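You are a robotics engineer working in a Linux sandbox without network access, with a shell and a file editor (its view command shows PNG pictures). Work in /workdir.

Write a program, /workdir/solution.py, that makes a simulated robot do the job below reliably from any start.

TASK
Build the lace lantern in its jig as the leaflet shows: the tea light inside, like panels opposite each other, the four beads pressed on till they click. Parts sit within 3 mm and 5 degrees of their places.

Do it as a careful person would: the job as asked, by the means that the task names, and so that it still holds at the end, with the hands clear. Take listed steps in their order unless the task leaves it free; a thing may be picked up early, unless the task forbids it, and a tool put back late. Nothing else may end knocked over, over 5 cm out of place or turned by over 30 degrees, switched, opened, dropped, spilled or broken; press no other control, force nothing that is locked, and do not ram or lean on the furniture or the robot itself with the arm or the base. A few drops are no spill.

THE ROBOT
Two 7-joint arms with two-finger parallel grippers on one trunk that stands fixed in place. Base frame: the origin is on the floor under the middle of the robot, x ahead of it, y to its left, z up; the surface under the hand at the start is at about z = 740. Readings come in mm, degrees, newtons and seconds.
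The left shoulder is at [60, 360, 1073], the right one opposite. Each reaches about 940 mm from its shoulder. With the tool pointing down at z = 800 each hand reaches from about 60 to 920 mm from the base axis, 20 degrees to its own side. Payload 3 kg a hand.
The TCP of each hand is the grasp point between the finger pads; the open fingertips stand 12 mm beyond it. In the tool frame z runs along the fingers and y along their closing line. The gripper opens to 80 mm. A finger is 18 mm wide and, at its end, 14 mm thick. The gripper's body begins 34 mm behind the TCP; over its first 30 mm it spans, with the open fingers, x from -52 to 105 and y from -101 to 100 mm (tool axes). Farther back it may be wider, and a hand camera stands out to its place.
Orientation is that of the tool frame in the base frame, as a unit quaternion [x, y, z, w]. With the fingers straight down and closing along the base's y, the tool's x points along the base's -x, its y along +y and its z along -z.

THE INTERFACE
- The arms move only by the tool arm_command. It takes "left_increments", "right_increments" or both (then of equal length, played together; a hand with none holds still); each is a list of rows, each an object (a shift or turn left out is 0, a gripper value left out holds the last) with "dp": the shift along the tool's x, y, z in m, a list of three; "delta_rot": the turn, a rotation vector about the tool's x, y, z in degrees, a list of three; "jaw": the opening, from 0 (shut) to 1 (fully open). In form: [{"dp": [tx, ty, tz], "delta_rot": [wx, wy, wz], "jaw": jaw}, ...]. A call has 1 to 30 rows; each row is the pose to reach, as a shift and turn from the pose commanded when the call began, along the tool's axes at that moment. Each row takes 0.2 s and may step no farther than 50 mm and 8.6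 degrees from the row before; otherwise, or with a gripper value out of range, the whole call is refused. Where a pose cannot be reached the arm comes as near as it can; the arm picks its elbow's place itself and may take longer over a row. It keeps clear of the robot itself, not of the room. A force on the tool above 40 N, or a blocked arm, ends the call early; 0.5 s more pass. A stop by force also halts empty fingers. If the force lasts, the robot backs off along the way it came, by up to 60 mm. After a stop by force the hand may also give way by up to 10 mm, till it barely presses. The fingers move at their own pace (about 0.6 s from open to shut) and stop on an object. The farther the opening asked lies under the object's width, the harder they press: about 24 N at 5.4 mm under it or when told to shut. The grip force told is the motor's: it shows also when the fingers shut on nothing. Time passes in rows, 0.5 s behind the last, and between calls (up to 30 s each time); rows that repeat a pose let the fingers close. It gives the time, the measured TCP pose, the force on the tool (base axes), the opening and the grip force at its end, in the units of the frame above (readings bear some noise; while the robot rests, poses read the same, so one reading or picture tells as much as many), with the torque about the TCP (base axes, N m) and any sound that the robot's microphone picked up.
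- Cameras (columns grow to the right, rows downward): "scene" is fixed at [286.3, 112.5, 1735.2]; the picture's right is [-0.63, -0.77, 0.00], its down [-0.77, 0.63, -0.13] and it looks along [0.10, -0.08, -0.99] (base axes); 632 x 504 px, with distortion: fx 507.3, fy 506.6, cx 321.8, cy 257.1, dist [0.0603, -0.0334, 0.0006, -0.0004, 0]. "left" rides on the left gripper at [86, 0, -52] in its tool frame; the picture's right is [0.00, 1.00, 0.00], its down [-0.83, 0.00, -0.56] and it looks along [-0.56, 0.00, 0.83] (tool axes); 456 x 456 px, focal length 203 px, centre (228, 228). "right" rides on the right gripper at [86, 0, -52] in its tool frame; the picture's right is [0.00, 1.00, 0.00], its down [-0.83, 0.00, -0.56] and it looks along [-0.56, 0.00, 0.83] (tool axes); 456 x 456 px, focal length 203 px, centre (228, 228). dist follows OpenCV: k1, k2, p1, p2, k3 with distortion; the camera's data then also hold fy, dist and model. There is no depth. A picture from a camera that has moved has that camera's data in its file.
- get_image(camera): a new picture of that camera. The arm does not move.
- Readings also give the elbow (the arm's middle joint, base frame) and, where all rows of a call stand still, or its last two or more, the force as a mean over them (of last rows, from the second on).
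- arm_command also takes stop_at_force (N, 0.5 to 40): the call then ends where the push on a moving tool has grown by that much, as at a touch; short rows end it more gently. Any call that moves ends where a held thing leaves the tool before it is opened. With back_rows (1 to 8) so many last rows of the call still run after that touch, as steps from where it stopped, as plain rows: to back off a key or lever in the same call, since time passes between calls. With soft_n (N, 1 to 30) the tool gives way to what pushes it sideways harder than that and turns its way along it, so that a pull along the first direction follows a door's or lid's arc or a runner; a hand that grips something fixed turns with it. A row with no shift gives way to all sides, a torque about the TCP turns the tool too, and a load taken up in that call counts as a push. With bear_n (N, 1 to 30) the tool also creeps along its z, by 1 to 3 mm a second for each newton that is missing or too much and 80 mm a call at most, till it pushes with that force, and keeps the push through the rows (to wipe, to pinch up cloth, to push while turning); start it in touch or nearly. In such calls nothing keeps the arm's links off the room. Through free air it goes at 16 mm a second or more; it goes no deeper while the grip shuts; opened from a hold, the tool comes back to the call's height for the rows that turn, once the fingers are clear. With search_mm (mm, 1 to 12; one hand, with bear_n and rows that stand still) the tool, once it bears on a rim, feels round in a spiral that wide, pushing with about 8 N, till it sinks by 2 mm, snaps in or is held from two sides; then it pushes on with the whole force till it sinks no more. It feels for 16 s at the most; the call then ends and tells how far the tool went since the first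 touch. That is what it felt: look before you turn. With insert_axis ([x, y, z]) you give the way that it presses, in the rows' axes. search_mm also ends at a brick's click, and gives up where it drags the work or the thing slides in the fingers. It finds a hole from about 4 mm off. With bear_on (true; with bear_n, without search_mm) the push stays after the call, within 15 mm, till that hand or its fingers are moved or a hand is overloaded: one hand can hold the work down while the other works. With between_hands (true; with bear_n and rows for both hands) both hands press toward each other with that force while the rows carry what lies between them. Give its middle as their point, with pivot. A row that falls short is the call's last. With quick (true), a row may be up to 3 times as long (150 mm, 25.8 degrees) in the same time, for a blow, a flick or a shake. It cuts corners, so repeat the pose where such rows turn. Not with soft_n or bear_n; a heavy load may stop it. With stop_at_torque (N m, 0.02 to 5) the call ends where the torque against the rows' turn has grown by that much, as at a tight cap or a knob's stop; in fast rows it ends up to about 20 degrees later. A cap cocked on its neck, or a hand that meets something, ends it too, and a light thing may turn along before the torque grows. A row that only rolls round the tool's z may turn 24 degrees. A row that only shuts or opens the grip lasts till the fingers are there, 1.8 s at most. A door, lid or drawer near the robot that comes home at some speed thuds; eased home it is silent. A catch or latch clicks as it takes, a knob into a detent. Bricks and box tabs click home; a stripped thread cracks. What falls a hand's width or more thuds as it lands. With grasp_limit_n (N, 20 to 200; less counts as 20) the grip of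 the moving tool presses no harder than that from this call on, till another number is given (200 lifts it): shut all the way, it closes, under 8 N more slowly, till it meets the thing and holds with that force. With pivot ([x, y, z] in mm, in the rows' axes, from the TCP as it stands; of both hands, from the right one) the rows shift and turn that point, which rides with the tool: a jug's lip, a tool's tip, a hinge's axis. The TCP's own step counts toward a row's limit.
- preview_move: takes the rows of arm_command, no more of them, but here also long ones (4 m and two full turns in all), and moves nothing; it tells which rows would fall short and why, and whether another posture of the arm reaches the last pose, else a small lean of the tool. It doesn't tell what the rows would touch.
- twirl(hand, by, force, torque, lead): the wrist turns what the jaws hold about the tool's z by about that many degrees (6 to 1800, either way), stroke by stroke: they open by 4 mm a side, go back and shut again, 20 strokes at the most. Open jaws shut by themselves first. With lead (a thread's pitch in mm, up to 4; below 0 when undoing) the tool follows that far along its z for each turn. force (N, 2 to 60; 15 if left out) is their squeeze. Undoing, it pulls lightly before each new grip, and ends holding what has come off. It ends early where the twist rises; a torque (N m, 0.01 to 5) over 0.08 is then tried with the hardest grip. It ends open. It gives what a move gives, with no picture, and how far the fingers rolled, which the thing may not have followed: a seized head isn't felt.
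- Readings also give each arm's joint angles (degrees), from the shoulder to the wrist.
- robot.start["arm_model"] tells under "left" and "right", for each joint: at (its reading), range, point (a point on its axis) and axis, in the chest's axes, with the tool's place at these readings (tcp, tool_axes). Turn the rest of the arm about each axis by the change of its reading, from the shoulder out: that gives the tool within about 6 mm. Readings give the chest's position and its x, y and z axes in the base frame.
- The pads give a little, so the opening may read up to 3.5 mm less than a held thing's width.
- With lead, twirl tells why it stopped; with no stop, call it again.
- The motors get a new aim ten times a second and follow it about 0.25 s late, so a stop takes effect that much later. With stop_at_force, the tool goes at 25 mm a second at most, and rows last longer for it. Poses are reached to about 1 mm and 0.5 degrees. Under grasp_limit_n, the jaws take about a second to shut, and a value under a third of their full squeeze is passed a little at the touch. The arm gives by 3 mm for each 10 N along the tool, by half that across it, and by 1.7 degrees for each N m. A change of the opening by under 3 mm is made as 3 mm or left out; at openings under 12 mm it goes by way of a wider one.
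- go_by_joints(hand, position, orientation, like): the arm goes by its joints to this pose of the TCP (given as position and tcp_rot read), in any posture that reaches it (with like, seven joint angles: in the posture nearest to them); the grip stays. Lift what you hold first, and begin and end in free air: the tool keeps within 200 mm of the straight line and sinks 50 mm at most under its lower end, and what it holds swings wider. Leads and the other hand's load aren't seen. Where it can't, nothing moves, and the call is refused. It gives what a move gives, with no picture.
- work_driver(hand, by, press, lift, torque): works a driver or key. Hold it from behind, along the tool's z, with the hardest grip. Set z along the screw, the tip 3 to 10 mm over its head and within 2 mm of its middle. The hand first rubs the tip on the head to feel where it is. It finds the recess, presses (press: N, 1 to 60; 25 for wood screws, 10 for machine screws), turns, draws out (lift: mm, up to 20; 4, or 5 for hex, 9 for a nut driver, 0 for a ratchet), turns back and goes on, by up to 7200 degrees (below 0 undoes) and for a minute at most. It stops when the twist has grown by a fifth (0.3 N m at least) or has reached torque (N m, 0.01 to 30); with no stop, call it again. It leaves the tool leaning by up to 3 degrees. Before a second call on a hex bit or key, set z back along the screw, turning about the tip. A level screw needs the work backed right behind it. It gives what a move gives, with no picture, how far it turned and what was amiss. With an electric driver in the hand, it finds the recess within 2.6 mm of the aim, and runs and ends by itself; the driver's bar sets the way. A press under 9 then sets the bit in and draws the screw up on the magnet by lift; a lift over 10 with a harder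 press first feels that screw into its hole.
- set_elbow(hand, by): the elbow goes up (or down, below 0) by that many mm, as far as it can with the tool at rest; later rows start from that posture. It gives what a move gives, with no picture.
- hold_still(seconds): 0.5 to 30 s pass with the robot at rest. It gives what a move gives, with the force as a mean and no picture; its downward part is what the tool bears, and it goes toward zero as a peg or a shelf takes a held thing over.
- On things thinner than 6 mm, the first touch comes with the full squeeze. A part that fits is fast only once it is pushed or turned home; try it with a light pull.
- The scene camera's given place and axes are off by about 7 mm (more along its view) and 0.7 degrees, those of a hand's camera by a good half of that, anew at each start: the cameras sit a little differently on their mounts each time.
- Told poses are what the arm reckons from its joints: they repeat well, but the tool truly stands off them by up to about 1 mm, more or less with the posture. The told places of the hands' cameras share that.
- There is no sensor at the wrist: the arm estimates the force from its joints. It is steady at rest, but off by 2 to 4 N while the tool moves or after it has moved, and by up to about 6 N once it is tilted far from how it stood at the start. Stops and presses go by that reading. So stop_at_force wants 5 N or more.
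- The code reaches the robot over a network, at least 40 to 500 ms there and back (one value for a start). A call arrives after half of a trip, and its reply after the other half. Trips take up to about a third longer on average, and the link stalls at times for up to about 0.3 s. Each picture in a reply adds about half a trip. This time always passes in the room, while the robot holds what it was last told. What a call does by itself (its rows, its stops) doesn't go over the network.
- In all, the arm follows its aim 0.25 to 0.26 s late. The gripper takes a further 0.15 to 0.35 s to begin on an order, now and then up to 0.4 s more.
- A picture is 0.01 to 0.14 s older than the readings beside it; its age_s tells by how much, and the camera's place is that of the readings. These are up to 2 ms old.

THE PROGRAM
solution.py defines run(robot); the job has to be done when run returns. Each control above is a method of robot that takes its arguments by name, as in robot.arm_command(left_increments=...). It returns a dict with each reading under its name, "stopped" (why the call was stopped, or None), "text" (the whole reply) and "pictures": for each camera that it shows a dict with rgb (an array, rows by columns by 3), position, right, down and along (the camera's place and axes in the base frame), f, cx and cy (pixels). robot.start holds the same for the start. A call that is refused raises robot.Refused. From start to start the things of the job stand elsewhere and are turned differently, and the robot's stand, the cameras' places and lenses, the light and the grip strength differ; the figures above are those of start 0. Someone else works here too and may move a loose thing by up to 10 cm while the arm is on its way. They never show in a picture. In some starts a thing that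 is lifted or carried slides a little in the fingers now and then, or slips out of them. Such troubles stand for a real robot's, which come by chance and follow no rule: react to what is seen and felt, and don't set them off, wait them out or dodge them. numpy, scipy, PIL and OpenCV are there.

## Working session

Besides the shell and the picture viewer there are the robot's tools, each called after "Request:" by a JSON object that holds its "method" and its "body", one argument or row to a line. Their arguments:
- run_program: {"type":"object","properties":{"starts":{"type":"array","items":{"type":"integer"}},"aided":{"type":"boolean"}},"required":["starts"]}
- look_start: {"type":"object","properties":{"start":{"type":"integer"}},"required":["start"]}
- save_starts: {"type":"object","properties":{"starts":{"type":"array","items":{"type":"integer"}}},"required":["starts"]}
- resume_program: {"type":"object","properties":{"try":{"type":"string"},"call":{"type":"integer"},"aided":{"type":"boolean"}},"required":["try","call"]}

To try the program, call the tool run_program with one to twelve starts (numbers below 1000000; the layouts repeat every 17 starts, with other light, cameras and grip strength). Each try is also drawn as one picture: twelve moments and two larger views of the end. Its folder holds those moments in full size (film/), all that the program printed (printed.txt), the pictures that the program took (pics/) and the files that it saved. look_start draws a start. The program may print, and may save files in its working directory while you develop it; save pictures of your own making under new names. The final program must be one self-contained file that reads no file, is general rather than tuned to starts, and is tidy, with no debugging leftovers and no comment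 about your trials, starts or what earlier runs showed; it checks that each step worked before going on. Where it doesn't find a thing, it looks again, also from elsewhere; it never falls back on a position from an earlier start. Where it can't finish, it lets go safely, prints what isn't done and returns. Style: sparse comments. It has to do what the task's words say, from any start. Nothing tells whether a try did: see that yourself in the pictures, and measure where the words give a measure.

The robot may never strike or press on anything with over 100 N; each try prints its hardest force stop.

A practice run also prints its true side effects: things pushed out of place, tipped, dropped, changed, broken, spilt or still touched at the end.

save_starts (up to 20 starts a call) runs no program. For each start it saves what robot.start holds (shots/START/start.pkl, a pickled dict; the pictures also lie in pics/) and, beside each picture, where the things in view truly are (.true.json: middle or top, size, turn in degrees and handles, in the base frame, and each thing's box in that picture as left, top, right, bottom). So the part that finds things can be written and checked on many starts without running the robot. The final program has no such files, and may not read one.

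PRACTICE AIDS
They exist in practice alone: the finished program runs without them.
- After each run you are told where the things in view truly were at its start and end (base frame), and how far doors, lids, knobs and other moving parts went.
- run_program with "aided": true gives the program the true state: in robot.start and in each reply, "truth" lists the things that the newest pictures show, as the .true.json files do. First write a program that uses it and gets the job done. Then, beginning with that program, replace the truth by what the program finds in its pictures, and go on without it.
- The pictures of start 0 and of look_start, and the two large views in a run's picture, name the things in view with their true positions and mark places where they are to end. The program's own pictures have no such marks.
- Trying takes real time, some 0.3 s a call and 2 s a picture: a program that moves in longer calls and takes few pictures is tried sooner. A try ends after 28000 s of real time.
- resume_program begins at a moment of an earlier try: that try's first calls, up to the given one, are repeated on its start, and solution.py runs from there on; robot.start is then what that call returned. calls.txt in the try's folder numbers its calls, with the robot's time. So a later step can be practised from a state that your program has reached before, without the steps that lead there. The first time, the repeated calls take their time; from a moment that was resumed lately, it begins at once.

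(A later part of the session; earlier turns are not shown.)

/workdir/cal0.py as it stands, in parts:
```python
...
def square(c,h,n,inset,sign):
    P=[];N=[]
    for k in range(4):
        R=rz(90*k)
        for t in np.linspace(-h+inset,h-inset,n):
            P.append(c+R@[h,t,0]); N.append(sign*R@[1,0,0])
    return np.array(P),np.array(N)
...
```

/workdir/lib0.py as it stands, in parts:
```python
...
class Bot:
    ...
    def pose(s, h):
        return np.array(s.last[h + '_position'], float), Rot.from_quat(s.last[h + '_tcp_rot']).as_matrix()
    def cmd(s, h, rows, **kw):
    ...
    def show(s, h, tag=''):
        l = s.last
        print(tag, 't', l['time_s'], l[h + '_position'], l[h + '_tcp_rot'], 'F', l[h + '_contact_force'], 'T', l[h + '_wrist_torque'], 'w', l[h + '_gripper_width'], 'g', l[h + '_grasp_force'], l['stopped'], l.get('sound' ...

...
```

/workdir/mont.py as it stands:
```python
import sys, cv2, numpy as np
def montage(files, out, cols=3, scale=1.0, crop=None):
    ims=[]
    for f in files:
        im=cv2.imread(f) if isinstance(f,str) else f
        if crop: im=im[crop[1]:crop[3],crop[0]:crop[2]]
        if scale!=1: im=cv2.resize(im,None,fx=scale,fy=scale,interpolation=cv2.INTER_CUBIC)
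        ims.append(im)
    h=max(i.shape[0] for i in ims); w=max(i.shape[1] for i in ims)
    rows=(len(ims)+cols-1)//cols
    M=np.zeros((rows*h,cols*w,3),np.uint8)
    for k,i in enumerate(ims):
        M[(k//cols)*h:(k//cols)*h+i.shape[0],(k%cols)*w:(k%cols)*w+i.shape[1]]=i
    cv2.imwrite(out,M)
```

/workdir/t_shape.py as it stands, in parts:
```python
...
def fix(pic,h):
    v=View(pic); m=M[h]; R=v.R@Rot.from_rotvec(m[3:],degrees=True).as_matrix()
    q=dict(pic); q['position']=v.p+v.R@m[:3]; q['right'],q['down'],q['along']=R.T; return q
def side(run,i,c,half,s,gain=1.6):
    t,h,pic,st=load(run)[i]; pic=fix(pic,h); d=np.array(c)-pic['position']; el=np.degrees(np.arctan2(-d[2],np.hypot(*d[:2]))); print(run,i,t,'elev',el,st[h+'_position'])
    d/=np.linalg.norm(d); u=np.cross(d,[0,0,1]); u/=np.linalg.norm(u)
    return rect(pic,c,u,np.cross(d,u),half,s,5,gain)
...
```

View /workdir/v/a.png

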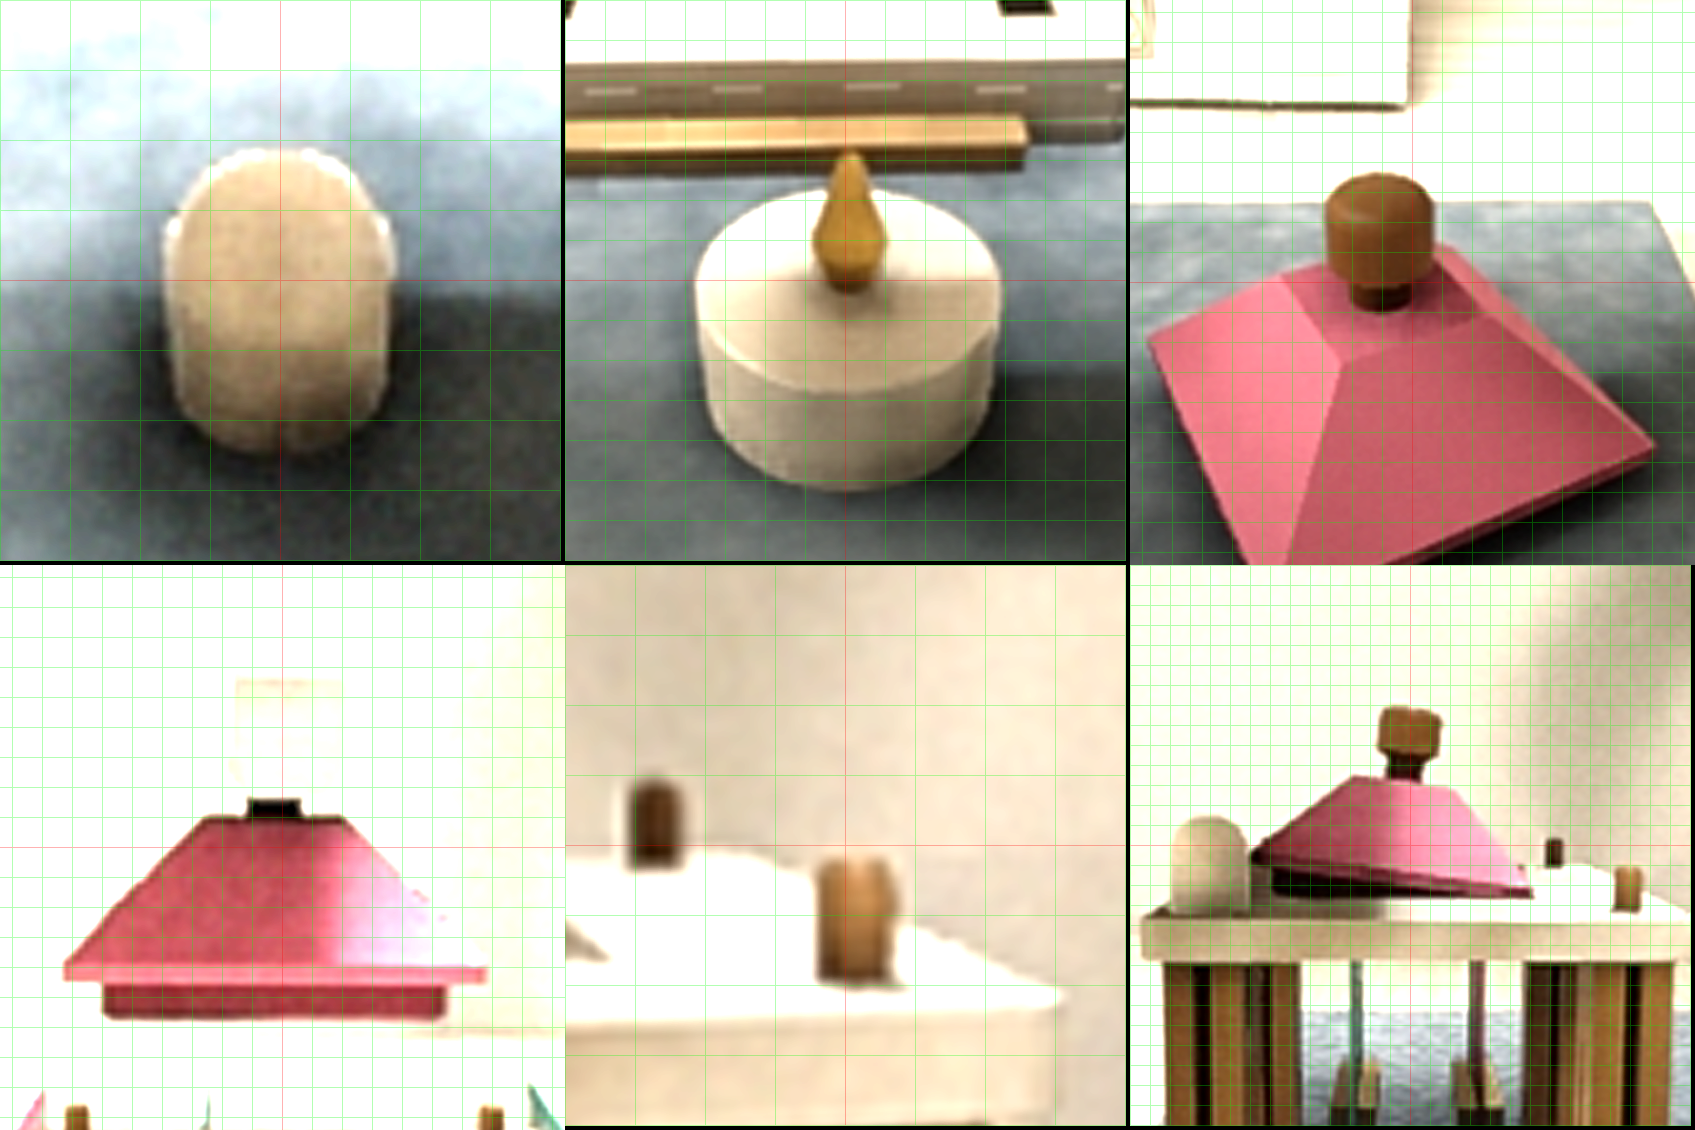

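```bash
mkdir -p /workdir/src; cd /workdir; cat > src/a_geo.py <<'E'
"""Builds the lace lantern in its jig, in the order of the leaflet.

The hand cameras are calibrated on the lantern's base. Every part is found by matching a model of its
edges to the pictures, is measured again in the fingers, and is checked in its place.
Lengths are in mm and angles in degrees. Poses are 4x4 matrices in the kit frame, whose origin is the
middle of the base's top face.
"""
import itertools

import cv2
import numpy as np
from numpy.linalg import inv, norm
from scipy.spatial.transform import Rotation

SURFACE_HEIGHT = 740.0
MAT_Z, TABLE_Z = -18.0, -26.0
SOCKET, POST_TOP, PIN_TOP, FRAME_TOP = 42.0, 98.0, 115.0, 106.0
UP = np.array([0.0, 0.0, 1.0])


# Geometry

def twist(vector):
    """Poses from rows of a shift and a rotation vector."""
    vector = np.array(vector, float)
    flat = vector.reshape(-1, 6)
    poses = np.tile(np.eye(4), (len(flat), 1, 1))
    poses[:, :3, :3] = Rotation.from_rotvec(flat[:, 3:], degrees=True).as_matrix()
    poses[:, :3, 3] = flat[:, :3]
    return poses.reshape(vector.shape[:-1] + (4, 4))


def untwist(pose):
    return np.r_[pose[:3, 3], Rotation.from_matrix(pose[:3, :3]).as_rotvec(degrees=True)]


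def at(x=0.0, y=0.0, z=0.0, yaw=0.0, pitch=0.0, roll=0.0):
    pose = np.eye(4)
    pose[:3, :3] = Rotation.from_euler('ZYX', [yaw, pitch, roll], degrees=True).as_matrix()
    pose[:3, 3] = x, y, z
    return pose


def tool_pose(position, yaw=0.0, lean=0.0):
    """Fingers down; at yaw 0 the camera is on the robot's side, and a lean swings the fingers away from it."""
    return at(*position, yaw, 180.0 - lean)


def tool_yaw(pose):
    return np.degrees(np.arctan2(-pose[..., 0, 1], pose[..., 1, 1]))


def placed(pose, points):
    return np.asarray(points, float) @ pose[:3, :3].T + pose[:3, 3]


def unit(vectors):
    return vectors / np.maximum(norm(vectors, axis=-1, keepdims=True), 1e-9)


def grid(*axes):
    return np.stack(np.meshgrid(*axes, indexing='ij'), -1).reshape(-1, len(axes)).astype(float)


def box(x0, x1, y0, y1, z0, z1):
    """A box as the affine map of the cube from -1 to 1."""
    return at((x0 + x1) / 2, (y0 + y1) / 2, (z0 + z1) / 2) @ np.diag([(x1 - x0) / 2, (y1 - y0) / 2, (z1 - z0) / 2, 1])


def column(half, z0, z1):
    return box(-half, half, -half, half, z0, z1)


def grown(boxes, margin):
    boxes = np.array(boxes)
    boxes[..., :3, :3] *= 1 + margin / norm(boxes[..., :3, :3], axis=-2, keepdims=True)
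    return boxes


def clearance(bodies, obstacles, limit=20.0):
    """For each body, a set of boxes, the least gap to the obstacles; below 0 where they overlap."""
    result = np.full(len(bodies), limit)
    spread = np.abs(bodies[..., :3, :3]).sum(-1)[:, :, None] + np.abs(obstacles[:, :3, :3]).sum(-1)
    apart = np.abs(bodies[:, :, None, :3, 3] - obstacles[:, :3, 3]) - spread
    body, piece, other = np.nonzero(apart.max(-1) < limit)
    a, b = bodies[body, piece, :3], obstacles[other, :3]
    arms = np.concatenate([a[..., :3], b[..., :3]], -1)
    own = unit(arms.transpose(0, 2, 1))
    axes = unit(np.concatenate([own, np.cross(own[:, :3, None], own[:, None, 3:]).reshape(-1, 9, 3)], 1))
    gaps = np.abs(axes @ (a[..., 3:] - b[..., 3:]))[..., 0] - np.abs(axes @ arms).sum(-1)
    np.minimum.at(result, body, np.where(norm(axes, axis=-1) > 0.5, gaps, -np.inf).max(1, initial=-np.inf))
    return result


def first_hit(eye, rays, boxes):
    """How many ray lengths from the eye each ray enters a box."""
    nearest = np.full(len(rays), np.inf)
    for back in inv(boxes):
        start, way = placed(back, eye)[:, None], back[:3, :3] @ rays.T + 1e-12
        low, high = (-1 - start) / way, (1 - start) / way
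        enter, leave = np.minimum(low, high).max(0), np.maximum(low, high).min(0)
        nearest = np.where((enter > 0) & (enter < np.minimum(leave, nearest)), enter, nearest)
    return nearest


# Models of the parts

def rectangle(half_x, half_y=None, x=0.0, y=0.0):
    return np.array([[1, -1], [1, 1], [-1, 1], [-1, -1]]) * [half_x, half_y or half_x] + [x, y]


def circle(radius=1.0, sides=20, x=0.0, y=0.0):
    angles = np.arange(sides) * 2 * np.pi / sides
    return radius / np.cos(0.8 * np.pi / sides) * np.c_[np.cos(angles), np.sin(angles)] + [x, y]


def loft(outline, *rings, spacing=6.0):
    """Samples of the outer edges of an outline scaled at each (height, scale); a clockwise one is a hole.

    A sample holds its point, its stretch of the edge and the normals of the two faces.
    """
    corners = np.array([np.c_[outline * scale, np.full(len(outline), z)] for z, scale in rings])
    onward = np.roll(corners, -1, 1)
    walls = unit(np.cross(onward[:-1] - corners[:-1], corners[1:] - corners[:-1]))
    caps = np.broadcast_to(UP, walls[:1].shape)
    faces = np.concatenate([-caps, walls, caps])
    edges = np.concatenate([np.stack([corners, onward, faces[1:], faces[:-1]], 2),
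                            np.stack([corners[:-1], corners[1:], np.roll(walls, 1, 1), walls], 2)])
    samples = []
    for start, end, left, right in edges.reshape(-1, 4, 3):
        if np.cross(left, right) @ (end - start) > 1e-6:
            count = int(np.ceil(norm(end - start) / spacing))
            step = (end - start) / count
            samples += [[start + (k + 0.5) * step, step, left, right] for k in range(count)]
    return samples


def prism(outline, z0, z1, spacing=6.0):
    return loft(outline, (z0, 1), (z1, 1), spacing=spacing)


CORNERS = SOCKET * np.array([[1, -1], [-1, -1], [1, 1], [-1, 1]])


class Shape:
    def __init__(self, colour, edges, boxes, core, turns, solid=None):
        self.colour, self.boxes, self.core = colour, np.array(boxes), np.array(core, float)
        self.solid = grown(boxes if solid is None else solid, -0.3)
        self.points, self.stretch, self.left, self.right = np.array(edges, np.float32).transpose(1, 0, 2)
        self.sharp = (self.left * self.right).sum(1) < 0.75
        self.middle = (self.points.min(0) + self.points.max(0)) / 2
        self.turns = np.array([at(yaw=360 * k / turns) for k in range(turns)])


def base_shape():
    sockets = [edge for x, y in CORNERS for edge in prism(rectangle(5.3, 5.3, x, y)[::-1], -3, 0, 4)]
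    edges = prism(rectangle(60), -3, 0) + sockets + prism(circle(20)[::-1], -3, 0)
    edges = [edge for edge in edges if edge[0][2] == 0 and np.abs(edge[0][:2]).min() < 55]
    return Shape('birch', edges, [column(60, MAT_Z, 0)], grid([-30, 0, 30], [-30, 0, 30], [0]), 4)


def post_shape():
    side = np.array([[8, -8], [8, -1.7], [4, -1.7], [4, 1.7], [8, 1.7]])
    grooved = np.vstack([side @ at(yaw=90 * k)[:2, :2].T for k in range(4)])
    edges = prism(rectangle(5), -12, -1) + prism(grooved, 0, POST_TOP, 8)
    edges = [edge for edge in edges if edge[0][2] != -1]
    edges += loft(circle(3, 12), (POST_TOP + 2, 1), (PIN_TOP - 1.5, 1), (PIN_TOP, 0.6), spacing=4)
    boxes = [column(5, -12, 0), column(8, 0, POST_TOP), column(3, POST_TOP, PIN_TOP)]
    return Shape('brown', edges, boxes, grid([0], [0], [5, 27, 49, 71, 93]), 4, boxes[:2])


def panel_shape(colour):
    return Shape(colour, prism(rectangle(37.5, 0.9), 0, 96), [box(-37.5, 37.5, -0.9, 0.9, 0, 96)],
                 grid([-31, 31], [0], [25, 50, 72]), 2)


def frame_shape():
    edges = [edge for edge in prism(rectangle(54), 0, 8, 8) if np.abs(edge[0][:2]).min() < 50]
    edges += prism(rectangle(27)[::-1], 0, 8, 8)
    edges += [edge for x, y in CORNERS for edge in prism(circle(3.7, 8, x, y)[::-1], 0, 8)]
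    return Shape('birch', edges, [at(yaw=90 * k) @ box(27, 54, -54, 54, 0, 8) for k in range(4)],
                 [placed(at(yaw=90 * k), [40, y, 8]) for k in range(4) for y in (-20, 20)], 4)


def light_shape():
    edges = prism(circle(19, 24), 0, 17) + loft(circle(1, 8), (24, 4.4), (38, 1))
    boxes = [at(yaw=45 * k) @ box(-18, 18, -7.5, 7.5, 0, 17) for k in range(4)] + [column(4.5, 17, 38)]
    return Shape('white', edges, boxes, grid([-10, 10], [-10, 10], [12]), 24, grown(boxes, -1))


def bead_shape():
    dome = [(11 + 8 * np.sin(a), 8 * np.cos(a)) for a in np.radians([0, 27, 54, 80])]
    return Shape('white', loft(circle(1, 14), (0, 8), *dome), [column(8, 0, 19)], [[0, 0, 10]], 24,
                 [column(5, 0, 15)])


def roof_shape():
    edges = loft(rectangle(1), (0, 26), (6, 26), (6, 31), (8, 31), (30, 11))
    edges += loft(circle(1, 12), (35, 8), (45.5, 8), (47, 6.5))
    boxes = [column(26, 0, 6), column(31, 6, 15), column(23, 15, 23), column(15, 23, 30), column(8, 30, 47)]
    return Shape('pink', edges, boxes, grid([-15, 15], [-15, 15], [14]), 4,
                 [column(26, 0, 6), column(31, 6, 8), column(21, 8, 19), column(11, 19, 30), column(5, 30, 47)])


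BASE = base_shape()
SHAPES = {'tea light': light_shape(), 'post': post_shape(), 'pink panel': panel_shape('pink'),
          'teal panel': panel_shape('teal'), 'frame': frame_shape(), 'bead': bead_shape(), 'roof': roof_shape()}


def hand_boxes(opening):
    """The gripper, its camera and the wrist in the tool frame; the first two boxes are the fingertips."""
    half = opening / 2
    fingers = [at(yaw=turn) @ piece for piece in (box(-9, 9, half, half + 14, -6, 12),
                                                   box(-10, 10, half + 3, half + 20, -18, -6),
                                                   box(-11, 11, half + 9, half + 28, -34, -18)) for turn in (0, 180)]
    return np.array(fingers + [box(-31, 31, -101, 101, -105, -34), box(-53, -30, -24, 24, -80, -41),
                               box(68, 112, -24, 24, -84, -42), box(30, 90, -15, 15, -110, -70),
                               column(50, -170, -105), column(80, -290, -170)])
E
cat > src/b_see.py <<'E'


# Pictures

# Per colour: mean and spread of log(red / green) and log(blue / green), against the base's birch.
COLOURS = {'birch': ((0.03, -0.05), (0.12, 0.16)), 'white': ((0.0, -0.02), (0.12, 0.16)),
           'brown': ((0.42, -0.5), (0.2, 0.3)), 'pink': ((0.7, 0.3), (0.3, 0.25)),
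           'teal': ((-0.65, 0.05), (0.25, 0.15))}
BLUR_LEVELS = np.array([0.8, 1.6, 3.2, 6.4])


def sample(image, pixels, how=cv2.INTER_LINEAR):
    flat = np.asarray(pixels, np.float32).reshape(-1, 2)
    rows = np.zeros((len(flat) // 1000 + 1, 1000, 2), np.float32)
    rows.reshape(-1, 2)[:len(flat)] = flat
    values = cv2.remap(image, rows, None, how, borderMode=cv2.BORDER_REPLICATE)
    return values.reshape(-1, *image.shape[2:])[:len(flat)].reshape(pixels.shape[:-1] + image.shape[2:])


class View:
    """A hand camera's picture, with the camera's pose in the kit frame."""

    def __init__(self, picture, arm, hands):
        self.arm, self.hands = arm, hands
        self.rgb = picture['rgb'].astype(np.float32)
        self.logs = np.log(self.rgb + 8)
        self.size = np.array(self.rgb.shape[1::-1])
        self.focal, self.centre = picture['f'], np.array([picture['cx'], picture['cy']]) - 0.5
        self.told = at(*picture['position'])
        self.told[:3, :3] = Rotation.from_matrix(np.c_[picture['right'], picture['down'], picture['along']]).as_matrix()
        self.own_error = np.eye(4)
        self.maps, self.depth = {}, None

    @property
    def pose(self):
        return inv(self.arm.kit) @ self.told @ self.arm.mount @ self.own_error

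    def pixels(self, local):
        return self.centre + self.focal * local[..., :2] / np.maximum(local[..., 2:], 1.0)

    def shows(self, local, pixels):
        return (local[..., 2] > 20) & ((pixels > 4) & (pixels < self.size - 5)).all(-1)

    def occluders(self, boxes):
        return np.concatenate([boxes] + [inv(arm.kit) @ hand for arm, hand in self.hands])

    def block(self, boxes):
        """Notes how far the camera sees past these boxes and the hands."""
        pose = self.pose
        pixels = grid(np.arange(1, self.size[1], 3), np.arange(1, self.size[0], 3))[:, ::-1]
        rays = np.c_[(pixels - self.centre) / self.focal, np.ones(len(pixels))] @ pose[:3, :3].T
        depth = first_hit(pose[:3, 3], rays, grown(self.occluders(boxes), 1.0))
        self.depth = np.minimum(depth, 1e4).astype(np.float32).reshape(len(range(1, self.size[1], 3)), -1)

    def sees(self, local, pixels):
        return self.shows(local, pixels) & (local[..., 2] < sample(self.depth, (pixels - 1) / 3, cv2.INTER_NEAREST) + 4)

    def chroma(self):
        logs = cv2.GaussianBlur(self.logs, (0, 0), 0.8)
        return logs[..., [0, 2]] - logs[..., 1:2]

    def likeness(self, colour, level=0):
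        if (colour, level) not in self.maps:
            mean, spread = COLOURS[colour]
            match = np.exp(-0.5 * (((self.chroma() - self.arm.birch - mean) / spread) ** 2).sum(-1) ** 2 / 4)
            self.maps[colour, level] = cv2.GaussianBlur(match.astype(np.float32), (0, 0), BLUR_LEVELS[level] - 0.3)
        return self.maps[colour, level]

    def edginess(self, level):
        """The direction of edges as cosine and sine of the doubled angle, fading where there is none."""
        if level not in self.maps:
            blur = BLUR_LEVELS[level]
            logs = cv2.GaussianBlur(self.logs, (0, 0), blur)
            dx, dy = (cv2.Sobel(logs, cv2.CV_32F, k, 1 - k, ksize=1) for k in (1, 0))
            xx, yy, xy = (dx * dx).sum(-1), (dy * dy).sum(-1), (dx * dy).sum(-1)
            self.maps[level] = (np.dstack([xx - yy, 2 * xy]) / (xx + yy + (0.15 / blur) ** 2)[..., None]).astype(np.float32)
        return self.maps[level]


def colour_score(shape, poses, views):
    """How well the inside of the shape at each pose has its colour."""
    core = (poses[:, :3, :3] @ shape.core.T + poses[:, :3, 3:]).transpose(0, 2, 1)
    total, seen = np.zeros(len(poses)), np.zeros(len(poses))
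    for view in views:
        local = placed(inv(view.pose), core)
        pixels = view.pixels(local)
        visible = view.sees(local, pixels)
        total += (visible * sample(view.likeness(shape.colour, 1), pixels)).mean(1)
        seen += visible.mean(1)
    return total / (seen + 0.3)


def outline_score(shape, poses, views, blur):
    """How well the outline of the shape at each pose lies on edges that enclose its colour."""
    if len(poses) > 3000:
        return np.concatenate([outline_score(shape, poses[k:k + 3000], views, blur) for k in range(0, len(poses), 3000)])
    total, seen, whole = np.zeros((3, len(poses)))
    for view in views:
        to_camera = (inv(view.pose) @ poses).astype(np.float32)
        eyes = -np.einsum('nji,nj->ni', to_camera[:, :3, :3], to_camera[:, :3, 3])
        left, right = (eyes @ normals.T > (normals * shape.points).sum(1) for normals in (shape.left, shape.right))
        which, edge = np.nonzero(left != right)
        turn = to_camera[which, :3, :3]
        local = np.einsum('nij,nj->ni', turn, shape.points[edge]) + to_camera[which, :3, 3]
        across = np.cross(np.einsum('nij,nj->ni', turn, shape.stretch[edge]), local)
        outward = unit(across[:, :2]) * np.where(left[which, edge], -1, 1)[:, None]
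        weight = norm(across, axis=1) / norm(local, axis=1)
        distance = np.median(norm(eyes - shape.middle, axis=1))
        level = int(np.argmin(np.abs(np.log(BLUR_LEVELS * distance / (blur * view.focal)))))
        pixels = view.pixels(local)
        field, likeness = sample(view.edginess(level), pixels), view.likeness(shape.colour, level)
        agree = field[:, 0] * (outward[:, 0] ** 2 - outward[:, 1] ** 2) + field[:, 1] * 2 * outward.prod(1)
        inside, outside = (sample(likeness, pixels + k * (0.7 + BLUR_LEVELS[level]) * outward) for k in (-1, 1))
        value = 0.7 * agree * (0.4 + 0.6 * inside) + 0.3 * (inside - outside)
        visible = weight * view.sees(local, pixels)
        for tally, amount in ((total, visible * value), (seen, visible), (whole, weight)):
            tally += np.bincount(which, amount, len(poses))
    return total / (seen + 0.15 * whole / len(views) + 1e-9)


def edge_matches(view, shape, pose, boxes, reach):
    """Visible edge points, how their pixels move across the edge, how far off the picture's edge is, and a weight."""
    camera = view.pose
    to_camera = inv(camera) @ pose
    eye = inv(to_camera)[:3, 3]
    rays = shape.points - eye
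    left, right = ((rays * normals).sum(1) < 0 for normals in (shape.left, shape.right))
    local = placed(to_camera, shape.points)
    pixels = view.pixels(local)
    keep = np.flatnonzero(((left != right) | (left & right & shape.sharp)) & view.shows(local, pixels))
    blockers = np.concatenate([shape.solid, inv(pose) @ grown(view.occluders(boxes), 0.5)])
    keep = keep[first_hit(eye, rays[keep], blockers) > 1 - 1 / norm(rays[keep], axis=1)]
    local, pixels = local[keep], pixels[keep]
    across = np.cross(shape.stretch[keep] @ to_camera[:3, :3].T, local)
    normal = unit(across[:, :2])
    steps = np.arange(-reach - 1, reach + 1.01, 0.5)
    line = pixels[:, None] + steps[:, None] * normal[:, None]
    profile = sum(sample(view.rgb, line + k * normal[:, None, ::-1] * [1, -1], cv2.INTER_CUBIC) for k in (-0.8, 0, 0.8)) / 3
    slope = norm(profile[:, 2:] - profile[:, :-2], axis=-1)
    before, here, after = slope[:, :-2], slope[:, 1:-1], slope[:, 2:]
    peaks = np.where((here >= before) & (here >= after), here, 0)
    best = np.arange(len(keep)), np.argmax(np.sqrt(peaks) * np.exp(-(steps[2:-2] / reach) ** 2), 1)
    offset = steps[2:-2][best[1]] + 0.25 * (before - after)[best] / np.minimum((before - 2 * here + after)[best], -1e-6)
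    contrast = peaks[best] / (0.1 * profile.mean((1, 2)) + 4)
    length = view.focal * norm(across, axis=1) / (local ** 2).sum(1)
    weight = contrast ** 2 / (contrast ** 2 + 1) * np.minimum(length / 4, 1.5)
    gradient = np.c_[normal, -(normal * local[:, :2]).sum(1) / local[:, 2]] * view.focal / local[:, 2:]
    return placed(camera, local), gradient @ camera[:3, :3].T, offset, weight


def jacobian(frame, points, gradient):
    """How the offsets change as the points shift along and turn about the axes of a frame."""
    gradient = gradient @ frame[:3, :3]
    return np.c_[gradient, np.radians(np.cross(placed(inv(frame), points), gradient))]


def robust_step(slopes, offset, weight, sofar, spread, reach):
    step, prior = np.zeros(len(spread)), 1 / np.square(spread)
    for scale in (1, 0.5, 0.25, 0.25):
        weighted = 3 * slopes.T * weight / (1 + ((offset - slopes @ step) / (scale * reach)) ** 2)
        step = np.linalg.solve(weighted @ slopes + np.diag(prior), weighted @ offset - prior * sofar)
    return step


def fit(shape, pose, views, boxes, spread, about=None, reaches=(2.5, 2, 1.5)):
    """Moves a pose onto the pictures' edges; spread is how far it may be off, in the frame `about`."""
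    about = at(*placed(pose, shape.middle)) if about is None else about
    change = np.zeros(6)
    for reach in reaches:
        frame = about @ twist(change)
        matches = [edge_matches(view, shape, frame @ inv(about) @ pose, boxes, reach) for view in views]
        points, gradient, offset, weight = map(np.concatenate, zip(*matches))
        change += robust_step(jacobian(frame, points, gradient), offset, weight, change, spread, reach)
    return about @ twist(change) @ inv(about) @ pose


def anchor(view, boxes):
    """Takes out what is left of a picture's pose error, by the base in it."""
    change = np.zeros(6)
    for reach in (2, 1.5):
        points, gradient, offset, weight = edge_matches(view, BASE, np.eye(4), boxes, reach)
        change += robust_step(-jacobian(view.pose, points, gradient), offset, weight, change, [0.5] * 3 + [0.02] * 3, reach)
        view.own_error = twist(change)


def calibrate(arm, views, reaches):
    """Fits the base's pose, as this arm reckons it, together with the seat of the arm's camera."""
    kit, change = arm.kit, np.r_[np.zeros(6), untwist(arm.mount)]
    for reach in reaches:
        rows = []
        for view in views:
            points, gradient, offset, weight = edge_matches(view, BASE, np.eye(4), np.zeros((0, 4, 4)), reach)
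            slopes = np.c_[jacobian(np.eye(4), points, gradient), -jacobian(view.pose, points, gradient)]
            rows.append((slopes, offset, weight))
        spread = [20, 20, 20, 0.02, 0.02, 5] + [5] * 3 + [0.6] * 3
        change += robust_step(*map(np.concatenate, zip(*rows)), change, spread, reach)
        arm.kit, arm.mount = kit @ twist(change[:6]), twist(change[6:])


def climb(shape, pose, views, spread, blurs, about=None):
    """Random search round a pose for the best outline, on ever finer blurs."""
    random, spread = np.random.default_rng(0), np.array(spread, float)
    for blur in blurs:
        frame = at(*placed(pose, shape.middle)) if about is None else about
        changes = random.normal(size=(120, 6)) * spread * blur / blurs[0]
        scores = outline_score(shape, frame @ twist(changes) @ inv(frame) @ pose, views, blur)
        pose = frame @ twist(changes[np.argsort(scores)[-8:]].mean(0)) @ inv(frame) @ pose
    return pose
E
cat > dev.py <<'E'
import sys, types, pickle, glob, time, numpy as np, cv2
from mont import montage
np.set_printoptions(precision=2,suppress=True,linewidth=220)
def source(): return ''.join(open(f).read() for f in sorted(glob.glob('/workdir/src/*.py')))
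S=types.ModuleType('S'); open('/workdir/built.py','w').write(source()); exec(compile(source(),'/workdir/built.py','exec'),S.__dict__)
def load(run): return pickle.load(open(f'/workdir/runs/{run}/log.pkl','rb'))
def draw(view,items,scale=3,crop=None,boxes=None,gain=1.0,label=None,rot=True):
    im=cv2.resize(np.clip(view.rgb[...,::-1]*gain,0,255).astype(np.uint8),None,fx=scale,fy=scale,interpolation=cv2.INTER_CUBIC)
    allp=[]
    for shape,T in items:
        P,g,off,w=S.edge_matches(view,shape,T,np.zeros((0,4,4)) if boxes is None else boxes,1.5)
        uv=view.pixels(S.placed(np.linalg.inv(view.pose),P)); allp.append(view.pixels(S.placed(np.linalg.inv(view.pose)@T,shape.points)))
        for q,o,ww in zip(uv,off,w):
            cv2.circle(im,tuple(np.round(((q+.5)*scale-.5)*16).astype(int)),16,(0,255,0) if abs(o)<.6 and ww>.05 else (0,0,255),-1,cv2.LINE_AA,4)
    if crop:
        a=allp[0]; c=((a.min(0)+a.max(0))/2*scale).astype(int); c=np.clip(c,crop//2,im.shape[0]-crop//2)
        im=im[c[1]-crop//2:c[1]+crop//2,c[0]-crop//2:c[0]+crop//2]
    im=cv2.rotate(im,cv2.ROTATE_180) if rot else im.copy()
    if label: cv2.putText(im,label,(4,14),0,0.45,(0,255,255),1)
    return im
class A:
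    def __init__(s,n): s.name=n; s.kit=S.at(550,0,766); s.mount=np.eye(4); s.birch=np.zeros(2)
def oldview(entry,arms):
    tag,h,pic,st=entry; hands=[]
    for n,a in arms.items():
        T=S.at(*st[n+'_position']); T[:3,:3]=S.Rotation.from_quat(st[n+'_tcp_rot']).as_matrix()
        hands.append((a,T@S.hand_boxes(st[n+'_gripper_width'])))
    v=S.View(pic,arms[h],hands); v.tag=tag; v.st=st
    v.tool=S.at(*st[h+'_position']); v.tool[:3,:3]=S.Rotation.from_quat(st[h+'_tcp_rot']).as_matrix()
    return v
NONE=np.zeros((0,4,4))
E
cat > t_cal.py <<'E'
from dev import *
out={}
for n in range(1,13):
    L=load(f'011_start{n}'); arms={h:A(h) for h in('left','right')}
    tr=L[0][3]['truth']; posts=sorted([list(t['centre']) for t in tr if 'post' in t['name']]); B=np.array([posts[0][0],posts[0][1]-130,766])
    for h,a in arms.items():
        a.kit=S.at(*B); V=[oldview(l,arms) for l in L[:14] if l[1]==h]
        t=time.time(); S.calibrate(a,V,(7,5,4,3,2,1.5,1.5)); t=time.time()-t
        ch=[]; res=[]
        for v in V:
            res.append(np.median(abs(S.edge_matches(v,S.BASE,np.eye(4),NONE,1.5)[2]))*1.48)
            ch.append(np.median(S.sample(v.chroma(),v.pixels(S.placed(np.linalg.inv(v.pose),S.BASE.core*1.))),0))
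        a.birch=np.median(ch,0)
        for v in V: S.anchor(v,NONE)
        print(n,h,S.untwist(S.inv(S.at(*B))@a.kit),S.untwist(a.mount),'res',np.max(res).round(2),'anch',max(np.linalg.norm(v.own_error[:3,3]) for v in V).round(2),a.birch,np.std(ch,0),round(t,2))
    out[n]=(B,{h:vars(a) for h,a in arms.items()})
pickle.dump(out,open('cal11.pkl','wb'))
E
python3 t_cal.py
```

```text
1 left [ 0.23  1.44 -0.67 -0.    0.   -0.05] [ 2.8  -2.74 -0.52 -0.18  0.09  0.01] res 0.26 anch 0.28 [ 0.04 -0.08] [0.01 0.01] 0.14
1 right [0.02 0.52 1.35 0.   0.   0.05] [ 0.98 -1.66  0.14 -0.19 -0.53 -0.45] res 0.23 anch 0.31 [ 0.   -0.05] [0.02 0.03] 0.13
2 left [ 0.84 -1.58 -0.4  -0.    0.   -0.03] [-0.25  2.01  6.43 -0.29 -0.25  0.1 ] res 0.26 anch 0.46 [ 0.03 -0.09] [0.01 0.01] 0.14
2 right [-1.15 -0.24  2.66  0.    0.    0.02] [-1.27  6.38 -1.12  0.05  0.24 -0.39] res 1.04 anch 1.24 [-0.03 -0.05] [0.01 0.02] 0.12
3 left [-0.19 -1.42 -0.61 -0.    0.    0.02] [ 2.69  2.62 -3.83  0.    0.19  0.01] res 0.22 anch 0.35 [-0.   -0.07] [0.01 0.01] 0.14
3 right [1.02 0.35 1.05 0.   0.   0.05] [-1.02 -1.11  2.41 -0.45  0.48  0.38] res 0.23 anch 0.24 [ 0.02 -0.07] [0.02 0.02] 0.14
4 left [-1.12  1.31 -0.74 -0.   -0.   -0.12] [ 0.58 -1.23  0.37 -0.61  0.1   0.24] res 0.28 anch 0.38 [ 0.04 -0.11] [0.01 0.02] 0.14
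4 right [ 0.04 -0.3   0.82  0.   -0.    0.05] [-3.47  1.6  -0.72 -0.15  0.19  0.18] res 0.25 anch 0.21 [ 0.04 -0.11] [0.02 0.03] 0.14
5 left [-0.97 -0.52 -0.91 -0.01  0.    0.07] [-3.35 -0.6  -5.82 -0.16 -0.41  0.06] res 0.29 anch 0.42 [ 0.07 -0.08] [0.01 0.01] 0.15
5 right [ 0.63 -0.42  0.18  0.   -0.   -0.08] [-1.07  0.62  2.04 -0.36 -0.04  0.04] res 0.28 anch 0.24 [ 0.05 -0.07] [0.02 0.03] 0.14
6 left [-1.35  1.66 -0.71 -0.    0.   -0.01] [-0.83 -2.35  2.9   0.39 -0.16  0.15] res 0.26 anch 0.3 [ 0.04 -0.08] [0.01 0.02] 0.14
6 right [ 0.13 -0.61  0.59  0.   -0.   -0.1 ] [-1.75 -0.85 -9.14  0.37 -0.05  0.32] res 0.26 anch 0.24 [ 0.05 -0.12] [0.02 0.03] 0.15
7 left [ 0.67  2.45  0.19 -0.   -0.   -0.03] [-2.29  0.08  2.72  0.5  -0.37 -0.3 ] res 0.36 anch 0.54 [ 0.05 -0.09] [0.01 0.01] 0.14
7 right [ 0.31  0.31  0.07  0.   -0.   -0.01] [ 1.9   7.04 -5.79  0.12  0.09  0.24] res 0.23 anch 0.25 [ 0.02 -0.06] [0.02 0.03] 0.14
8 left [-0.75 -2.39 -0.12 -0.   -0.   -0.03] [-0.54  0.26 -2.7   0.38  0.39  0.49] res 0.37 anch 0.49 [ 0.03 -0.09] [0.01 0.02] 0.14
8 right [-0.09  0.29  0.25  0.    0.    0.02] [-2.63 -5.12  5.58 -0.21  0.04  0.05] res 0.33 anch 0.33 [ 0.04 -0.11] [0.02 0.03] 0.14
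9 left [-0.26  0.91 -1.88 -0.   -0.   -0.17] [-0.45  4.18  2.12  0.42 -0.07 -0.1 ] res 0.55 anch 0.62 [ 0.04 -0.11] [0.01 0.01] 0.14
9 right [-0.37  0.43  0.58  0.   -0.    0.12] [ 2.13  0.82  0.55  0.17  0.02 -0.64] res 0.22 anch 0.24 [ 0.05 -0.1 ] [0.02 0.03] 0.14
10 left [-1.87  0.35 -0.13  0.    0.   -0.08] [-4.25 -3.67  1.82  0.08  0.13  0.44] res 0.41 anch 0.52 [ 0.03 -0.09] [0.01 0.01] 0.15
10 right [-0.25 -0.69  0.29  0.    0.   -0.09] [ 1.86  0.13 -0.68  0.36  0.01 -0.33] res 0.38 anch 0.45 [ 0.01 -0.1 ] [0.02 0.03] 0.14
11 left [ 1.32  0.62  0.15 -0.01 -0.   -0.04] [-3.72  0.35  5.09 -0.27  0.1   0.1 ] res 0.38 anch 0.35 [ 0.05 -0.09] [0.01 0.02] 0.15
11 right [-0.18 -0.18  0.51  0.    0.   -0.02] [ 1.44 -0.05 -7.34  0.08 -0.11 -0.16] res 0.33 anch 0.44 [ 0.05 -0.08] [0.02 0.03] 0.14
12 left [ 0.71 -1.71 -1.2  -0.   -0.   -0.  ] [-1.43  0.46  2.94 -0.22 -0.44  0.39] res 0.37 anch 0.49 [ 0.05 -0.09] [0.01 0.01] 0.14
12 right [-0.17  0.66  0.45  0.    0.   -0.05] [-0.17  0.13  4.35 -0.16  0.62  0.27] res 0.47 anch 0.42 [ 0.02 -0.08] [0.02 0.03] 0.14
```

```bash
cd /workdir; python3 - <<'E'
import re
s=open('src/b_see.py').read()
old=s[s.index('def calibrate('):s.index('def climb(')]
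new='''def calibrate(arm, views):
    """Fits the base's pose, as this arm reckons it, together with the seat of the arm's camera."""
    for view in views:
        view.block(NOTHING)
    seen_at = [climb(BASE, np.eye(4), [view], [5, 5, 3, 0, 0, 1], (8, 8, 5, 3, 2)) for view in views]
    kit, change = arm.kit, np.r_[np.zeros(6), untwist(arm.mount)]
    for reach in (4, 3, 2, 1.5, 1.5):
        rows = []
        for view, pose in zip(views, seen_at):
            points, gradient, offset, weight = edge_matches(view, BASE, pose, NOTHING, reach)
            offset += ((points - placed(inv(pose), points)) * gradient).sum(1)
            slopes = np.c_[jacobian(np.eye(4), points, gradient), -jacobian(view.pose, points, gradient)]
            rows.append((slopes, offset, weight))
        spread = [20, 20, 20, 0.02, 0.02, 5] + [5] * 3 + [0.6] * 3
        change += robust_step(*map(np.concatenate, zip(*rows)), change, spread, reach)
        arm.kit, arm.mount = kit @ twist(change[:6]), twist(change[6:])
        seen_at = [np.eye(4)] * len(views)
    arm.birch = np.median([sample(view.chroma(), view.pixels(placed(inv(view.pose), BASE.core))) for view in views], (0, 1))
    for view in views:
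        view.maps.clear()
        anchor(view, NOTHING)


'''
s=s.replace(old,new).replace('''    for scale in (1, 0.5, 0.25, 0.25):''','''    for scale in (2, 1, 0.5, 0.25, 0.25):''')
open('src/b_see.py','w').write(s)
s=open('src/a_geo.py').read().replace("UP = np.array([0.0, 0.0, 1.0])\n","UP = np.array([0.0, 0.0, 1.0])\nNOTHING = np.zeros((0, 4, 4))\n"); open('src/a_geo.py','w').write(s)
s=open('dev.py').read().replace("s.birch=np.zeros(2)","s.birch=np.array([0.03,-0.09])")
s+='''
KIND={'post':'post','pink lace':'pink panel','teal lace':'teal panel','tea light':'tea light','frame':'frame','roof':'roof','bead':'bead'}
def truth_parts(tr,B):
    out=[]
    for t in tr:
        k=[v for n,v in KIND.items() if n in t['name']]
        if not k: continue
        k=k[0]; c=np.array(t['centre'])-B; z=t['foot_top_z'][0]-B[2]+(12 if k=='post' else 0)
        out.append((k,S.at(c[0],c[1],z,t['yaw'])))
    return out
def setup(n):
    L=load(f'011_start{n}'); B,d=pickle.load(open('/workdir/cal11.pkl','rb'))[n]; arms={h:A(h) for h in d}
    for h in d: arms[h].__dict__.update(d[h])
    V=[oldview(l,arms) for l in L]
    for v in V[:14]: S.anchor(v,NONE)
    tr={}
    for l in L[:14]:
        for t in l[3]['truth']: tr[(t['name'],tuple(t['centre']))]=t
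    return B,arms,V,truth_parts(tr.values(),B)
'''
open('dev.py','w').write(s)
s=open('t_cal.py').read().replace("S.calibrate(a,V,(7,5,4,3,2,1.5,1.5))","S.calibrate(a,V)").replace("a.kit=S.at(*B);","a.kit=S.at(*(B+[3,-3,2]));"); open('t_cal.py','w').write(s)
E
python3 t_cal.py | cut -c1-130
cat > t_col.py <<'E'
from dev import *
D={}
for n in range(1,13):
    B,arms,V,parts=setup(n)
    for i,(k,T) in enumerate(parts):
        sh=S.SHAPES[k]; others=np.concatenate([T2@S.SHAPES[k2].boxes for j,(k2,T2) in enumerate(parts) if j!=i]+[S.BASE.boxes])
        for v in V[:14]:
            P=S.placed(T,sh.core); loc=S.placed(S.inv(v.pose),P); px=v.pixels(loc); e=v.pose[:3,3]
            ok=v.shows(loc,px)&(S.first_hit(e,P-e,S.grown(v.occluders(others),3))>1)
            if 'panel' in k and abs(S.unit(P[0]-e)@T[:3,1])<.15: continue
            D.setdefault(k,[]).extend(np.c_[S.sample(v.chroma(),px)-v.arm.birch,S.sample(v.rgb.mean(2),px)][ok])
    allb=np.concatenate([T2@S.SHAPES[k2].boxes for (k2,T2) in parts]+[S.BASE.boxes])
    for k,P in dict(mat=S.grid([-175,-140],np.arange(-280,150,30),[-18]),table=S.grid([125,140],np.arange(-280,280,30),[-26]),stand=S.grid([20,30,40],[150,160,170],[-4]),base=S.BASE.core).items():
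        for v in V[:14]:
            loc=S.placed(S.inv(v.pose),P); px=v.pixels(loc); e=v.pose[:3,3]
            ok=v.shows(loc,px)&(S.first_hit(e,P-e,S.grown(v.occluders(allb[:-1]),3))>1)
            D.setdefault(k,[]).extend(np.c_[S.sample(v.chroma(),px)-v.arm.birch,S.sample(v.rgb.mean(2),px)][ok])
im=np.full((900,1100,3),255,np.uint8); cols=[(0,0,0),(255,0,255),(128,128,0),(0,0,255),(0,180,0),(150,0,150),(0,140,255),(255,0,0),(120,120,120),(0,200,200),(255,200,0)]
for j,((k,d),c) in enumerate(zip(D.items(),cols)):
    d=np.array(d); print(k,len(d),*np.percentile(d,[3,16,50,84,97],axis=0).T)
    for u,w,_ in d[::2]: cv2.circle(im,(int(550+u*500),int(350-w*500)),1,c,-1)
    cv2.putText(im,k,(10,20+20*j),0,.6,c,2)
cv2.imwrite('v/a.png',im)
E
python3 t_col.py
```

```text
1 left [ 0.23  1.44 -0.66 -0.    0.   -0.05] [ 2.8  -2.73 -0.52 -0.18  0.09  0.01] res 0.23 anch 0.27 [ 0.04 -0.08] [0.01 0.01] 1.
1 right [0.02 0.52 1.35 0.   0.   0.05] [ 0.98 -1.66  0.14 -0.19 -0.53 -0.45] res 0.21 anch 0.32 [ 0.   -0.05] [0.02 0.03] 1.28
2 left [ 0.84 -1.58 -0.4  -0.    0.   -0.03] [-0.25  2.01  6.43 -0.29 -0.25  0.1 ] res 0.21 anch 0.45 [ 0.03 -0.09] [0.01 0.01] 1.
2 right [-1.15 -0.24  2.66  0.    0.    0.03] [-1.27  6.38 -1.13  0.05  0.24 -0.39] res 0.28 anch 1.24 [-0.03 -0.05] [0.01 0.02] 1
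3 left [-0.19 -1.42 -0.6  -0.    0.    0.02] [ 2.69  2.62 -3.83  0.    0.19  0.01] res 0.21 anch 0.35 [-0.   -0.07] [0.01 0.01] 1.
3 right [1.02 0.35 1.05 0.   0.   0.05] [-1.02 -1.11  2.41 -0.45  0.48  0.38] res 0.23 anch 0.25 [ 0.02 -0.07] [0.02 0.03] 1.28
4 left [-1.12  1.31 -0.74 -0.   -0.   -0.12] [ 0.58 -1.23  0.38 -0.61  0.1   0.24] res 0.21 anch 0.39 [ 0.04 -0.11] [0.01 0.01] 1.
4 right [ 0.04 -0.3   0.81  0.   -0.    0.05] [-3.47  1.6  -0.72 -0.14  0.19  0.18] res 0.26 anch 0.21 [ 0.04 -0.11] [0.02 0.03] 1
5 left [-0.97 -0.52 -0.91 -0.01  0.    0.07] [-3.35 -0.6  -5.82 -0.16 -0.41  0.06] res 0.28 anch 0.42 [ 0.07 -0.08] [0.01 0.01] 1.
5 right [ 0.63 -0.42  0.18  0.   -0.   -0.08] [-1.07  0.62  2.04 -0.36 -0.04  0.04] res 0.26 anch 0.24 [ 0.05 -0.07] [0.02 0.03] 1
6 left [-1.35  1.66 -0.71 -0.    0.   -0.01] [-0.83 -2.35  2.9   0.39 -0.16  0.15] res 0.21 anch 0.32 [ 0.04 -0.08] [0.01 0.02] 1.
6 right [ 0.13 -0.61  0.59  0.   -0.   -0.1 ] [-1.75 -0.85 -9.14  0.37 -0.05  0.32] res 0.24 anch 0.27 [ 0.05 -0.12] [0.02 0.03] 1
7 left [ 0.67  2.45  0.19 -0.   -0.   -0.03] [-2.29  0.08  2.72  0.5  -0.37 -0.3 ] res 0.26 anch 0.55 [ 0.05 -0.09] [0.01 0.01] 1.
7 right [ 0.31  0.31  0.07  0.   -0.   -0.01] [ 1.9   7.03 -5.79  0.12  0.09  0.24] res 0.25 anch 0.25 [ 0.02 -0.06] [0.02 0.03] 1
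8 left [-0.75 -2.39 -0.12 -0.   -0.   -0.03] [-0.54  0.26 -2.7   0.38  0.39  0.49] res 0.3 anch 0.49 [ 0.03 -0.09] [0.01 0.02] 1.2
8 right [-0.09  0.29  0.25  0.    0.    0.02] [-2.62 -5.12  5.58 -0.21  0.04  0.05] res 0.32 anch 0.34 [ 0.04 -0.11] [0.02 0.03] 1
9 left [-0.26  0.91 -1.88 -0.   -0.   -0.17] [-0.45  4.19  2.12  0.42 -0.07 -0.1 ] res 0.48 anch 0.61 [ 0.04 -0.11] [0.01 0.01] 1.
9 right [-0.37  0.43  0.58  0.   -0.    0.12] [ 2.13  0.81  0.55  0.17  0.02 -0.64] res 0.22 anch 0.24 [ 0.05 -0.1 ] [0.02 0.03] 1
10 left [-1.87  0.35 -0.13  0.    0.   -0.08] [-4.25 -3.67  1.82  0.08  0.13  0.44] res 0.25 anch 0.52 [ 0.03 -0.09] [0.01 0.01] 1
10 right [-0.25 -0.69  0.29  0.    0.   -0.09] [ 1.86  0.13 -0.68  0.36  0.01 -0.33] res 0.37 anch 0.44 [ 0.01 -0.1 ] [0.02 0.03] 
11 left [ 1.32  0.62  0.15 -0.01 -0.   -0.04] [-3.72  0.35  5.09 -0.27  0.1   0.1 ] res 0.2 anch 0.35 [ 0.05 -0.09] [0.01 0.02] 1.
11 right [-0.18 -0.18  0.51  0.    0.   -0.02] [ 1.44 -0.05 -7.34  0.08 -0.11 -0.16] res 0.31 anch 0.44 [ 0.05 -0.08] [0.02 0.03] 
12 left [ 0.71 -1.71 -1.2  -0.   -0.   -0.  ] [-1.43  0.46  2.94 -0.22 -0.44  0.39] res 0.34 anch 0.5 [ 0.05 -0.09] [0.01 0.01] 1.
12 right [-0.17  0.66  0.45  0.    0.   -0.05] [-0.17  0.13  4.35 -0.16  0.62  0.27] res 0.44 anch 0.42 [ 0.02 -0.08] [0.02 0.03] 
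post 2295 [0.19 0.27 0.34 0.43 0.55] [-0.63 -0.55 -0.47 -0.32 -0.18] [  6.2   24.14  42.57  62.84 100.84]
pink panel 936 [0.29 0.33 0.38 0.44 0.49] [0.08 0.14 0.17 0.19 0.21] [43.99 54.54 69.21 85.32 97.12]
teal panel 837 [-0.5  -0.46 -0.39 -0.32 -0.22] [-0.11 -0.08 -0.04  0.01  0.03] [26.61 35.96 49.97 64.51 73.27]
tea light 637 [-0.03 -0.02 -0.02  0.    0.06] [-0.13 -0.01  0.01  0.02  0.03] [108.59 151.53 185.45 208.09 226.08]
frame 562 [0.   0.01 0.02 0.03 0.03] [-0.04 -0.03 -0.02 -0.01  0.  ] [142.53 155.67 171.3  187.98 206.8 ]
roof 196 [0.44 0.48 0.52 0.57 0.6 ] [-0.06  0.23  0.25  0.27  0.29] [ 61.8   73.16  96.16 112.42 122.5 ]
bead 453 [-0.01 -0.    0.01  0.02  0.04] [-0.05 -0.03 -0.01 -0.    0.01] [108.58 134.17 165.66 195.69 216.42]
mat 3252 [-0.2  -0.18 -0.16 -0.15 -0.13] [0.11 0.12 0.14 0.15 0.16] [ 51.31  66.98  81.82  95.39 104.51]
table 4741 [-0.01 -0.01  0.01  0.02  0.05] [-0.09 -0.06 -0.03 -0.01 -0.  ] [ 95.42 124.   152.86 178.38 195.42]
stand 958 [0.1  0.11 0.12 0.13 0.15] [-0.29 -0.26 -0.23 -0.2  -0.18] [ 89.04 102.98 123.58 140.13 153.07]
base 1512 [-0.01 -0.01  0.    0.02  0.06] [-0.09 -0.04 -0.01  0.01  0.02] [ 87.85 129.5  164.57 190.21 208.23]
```

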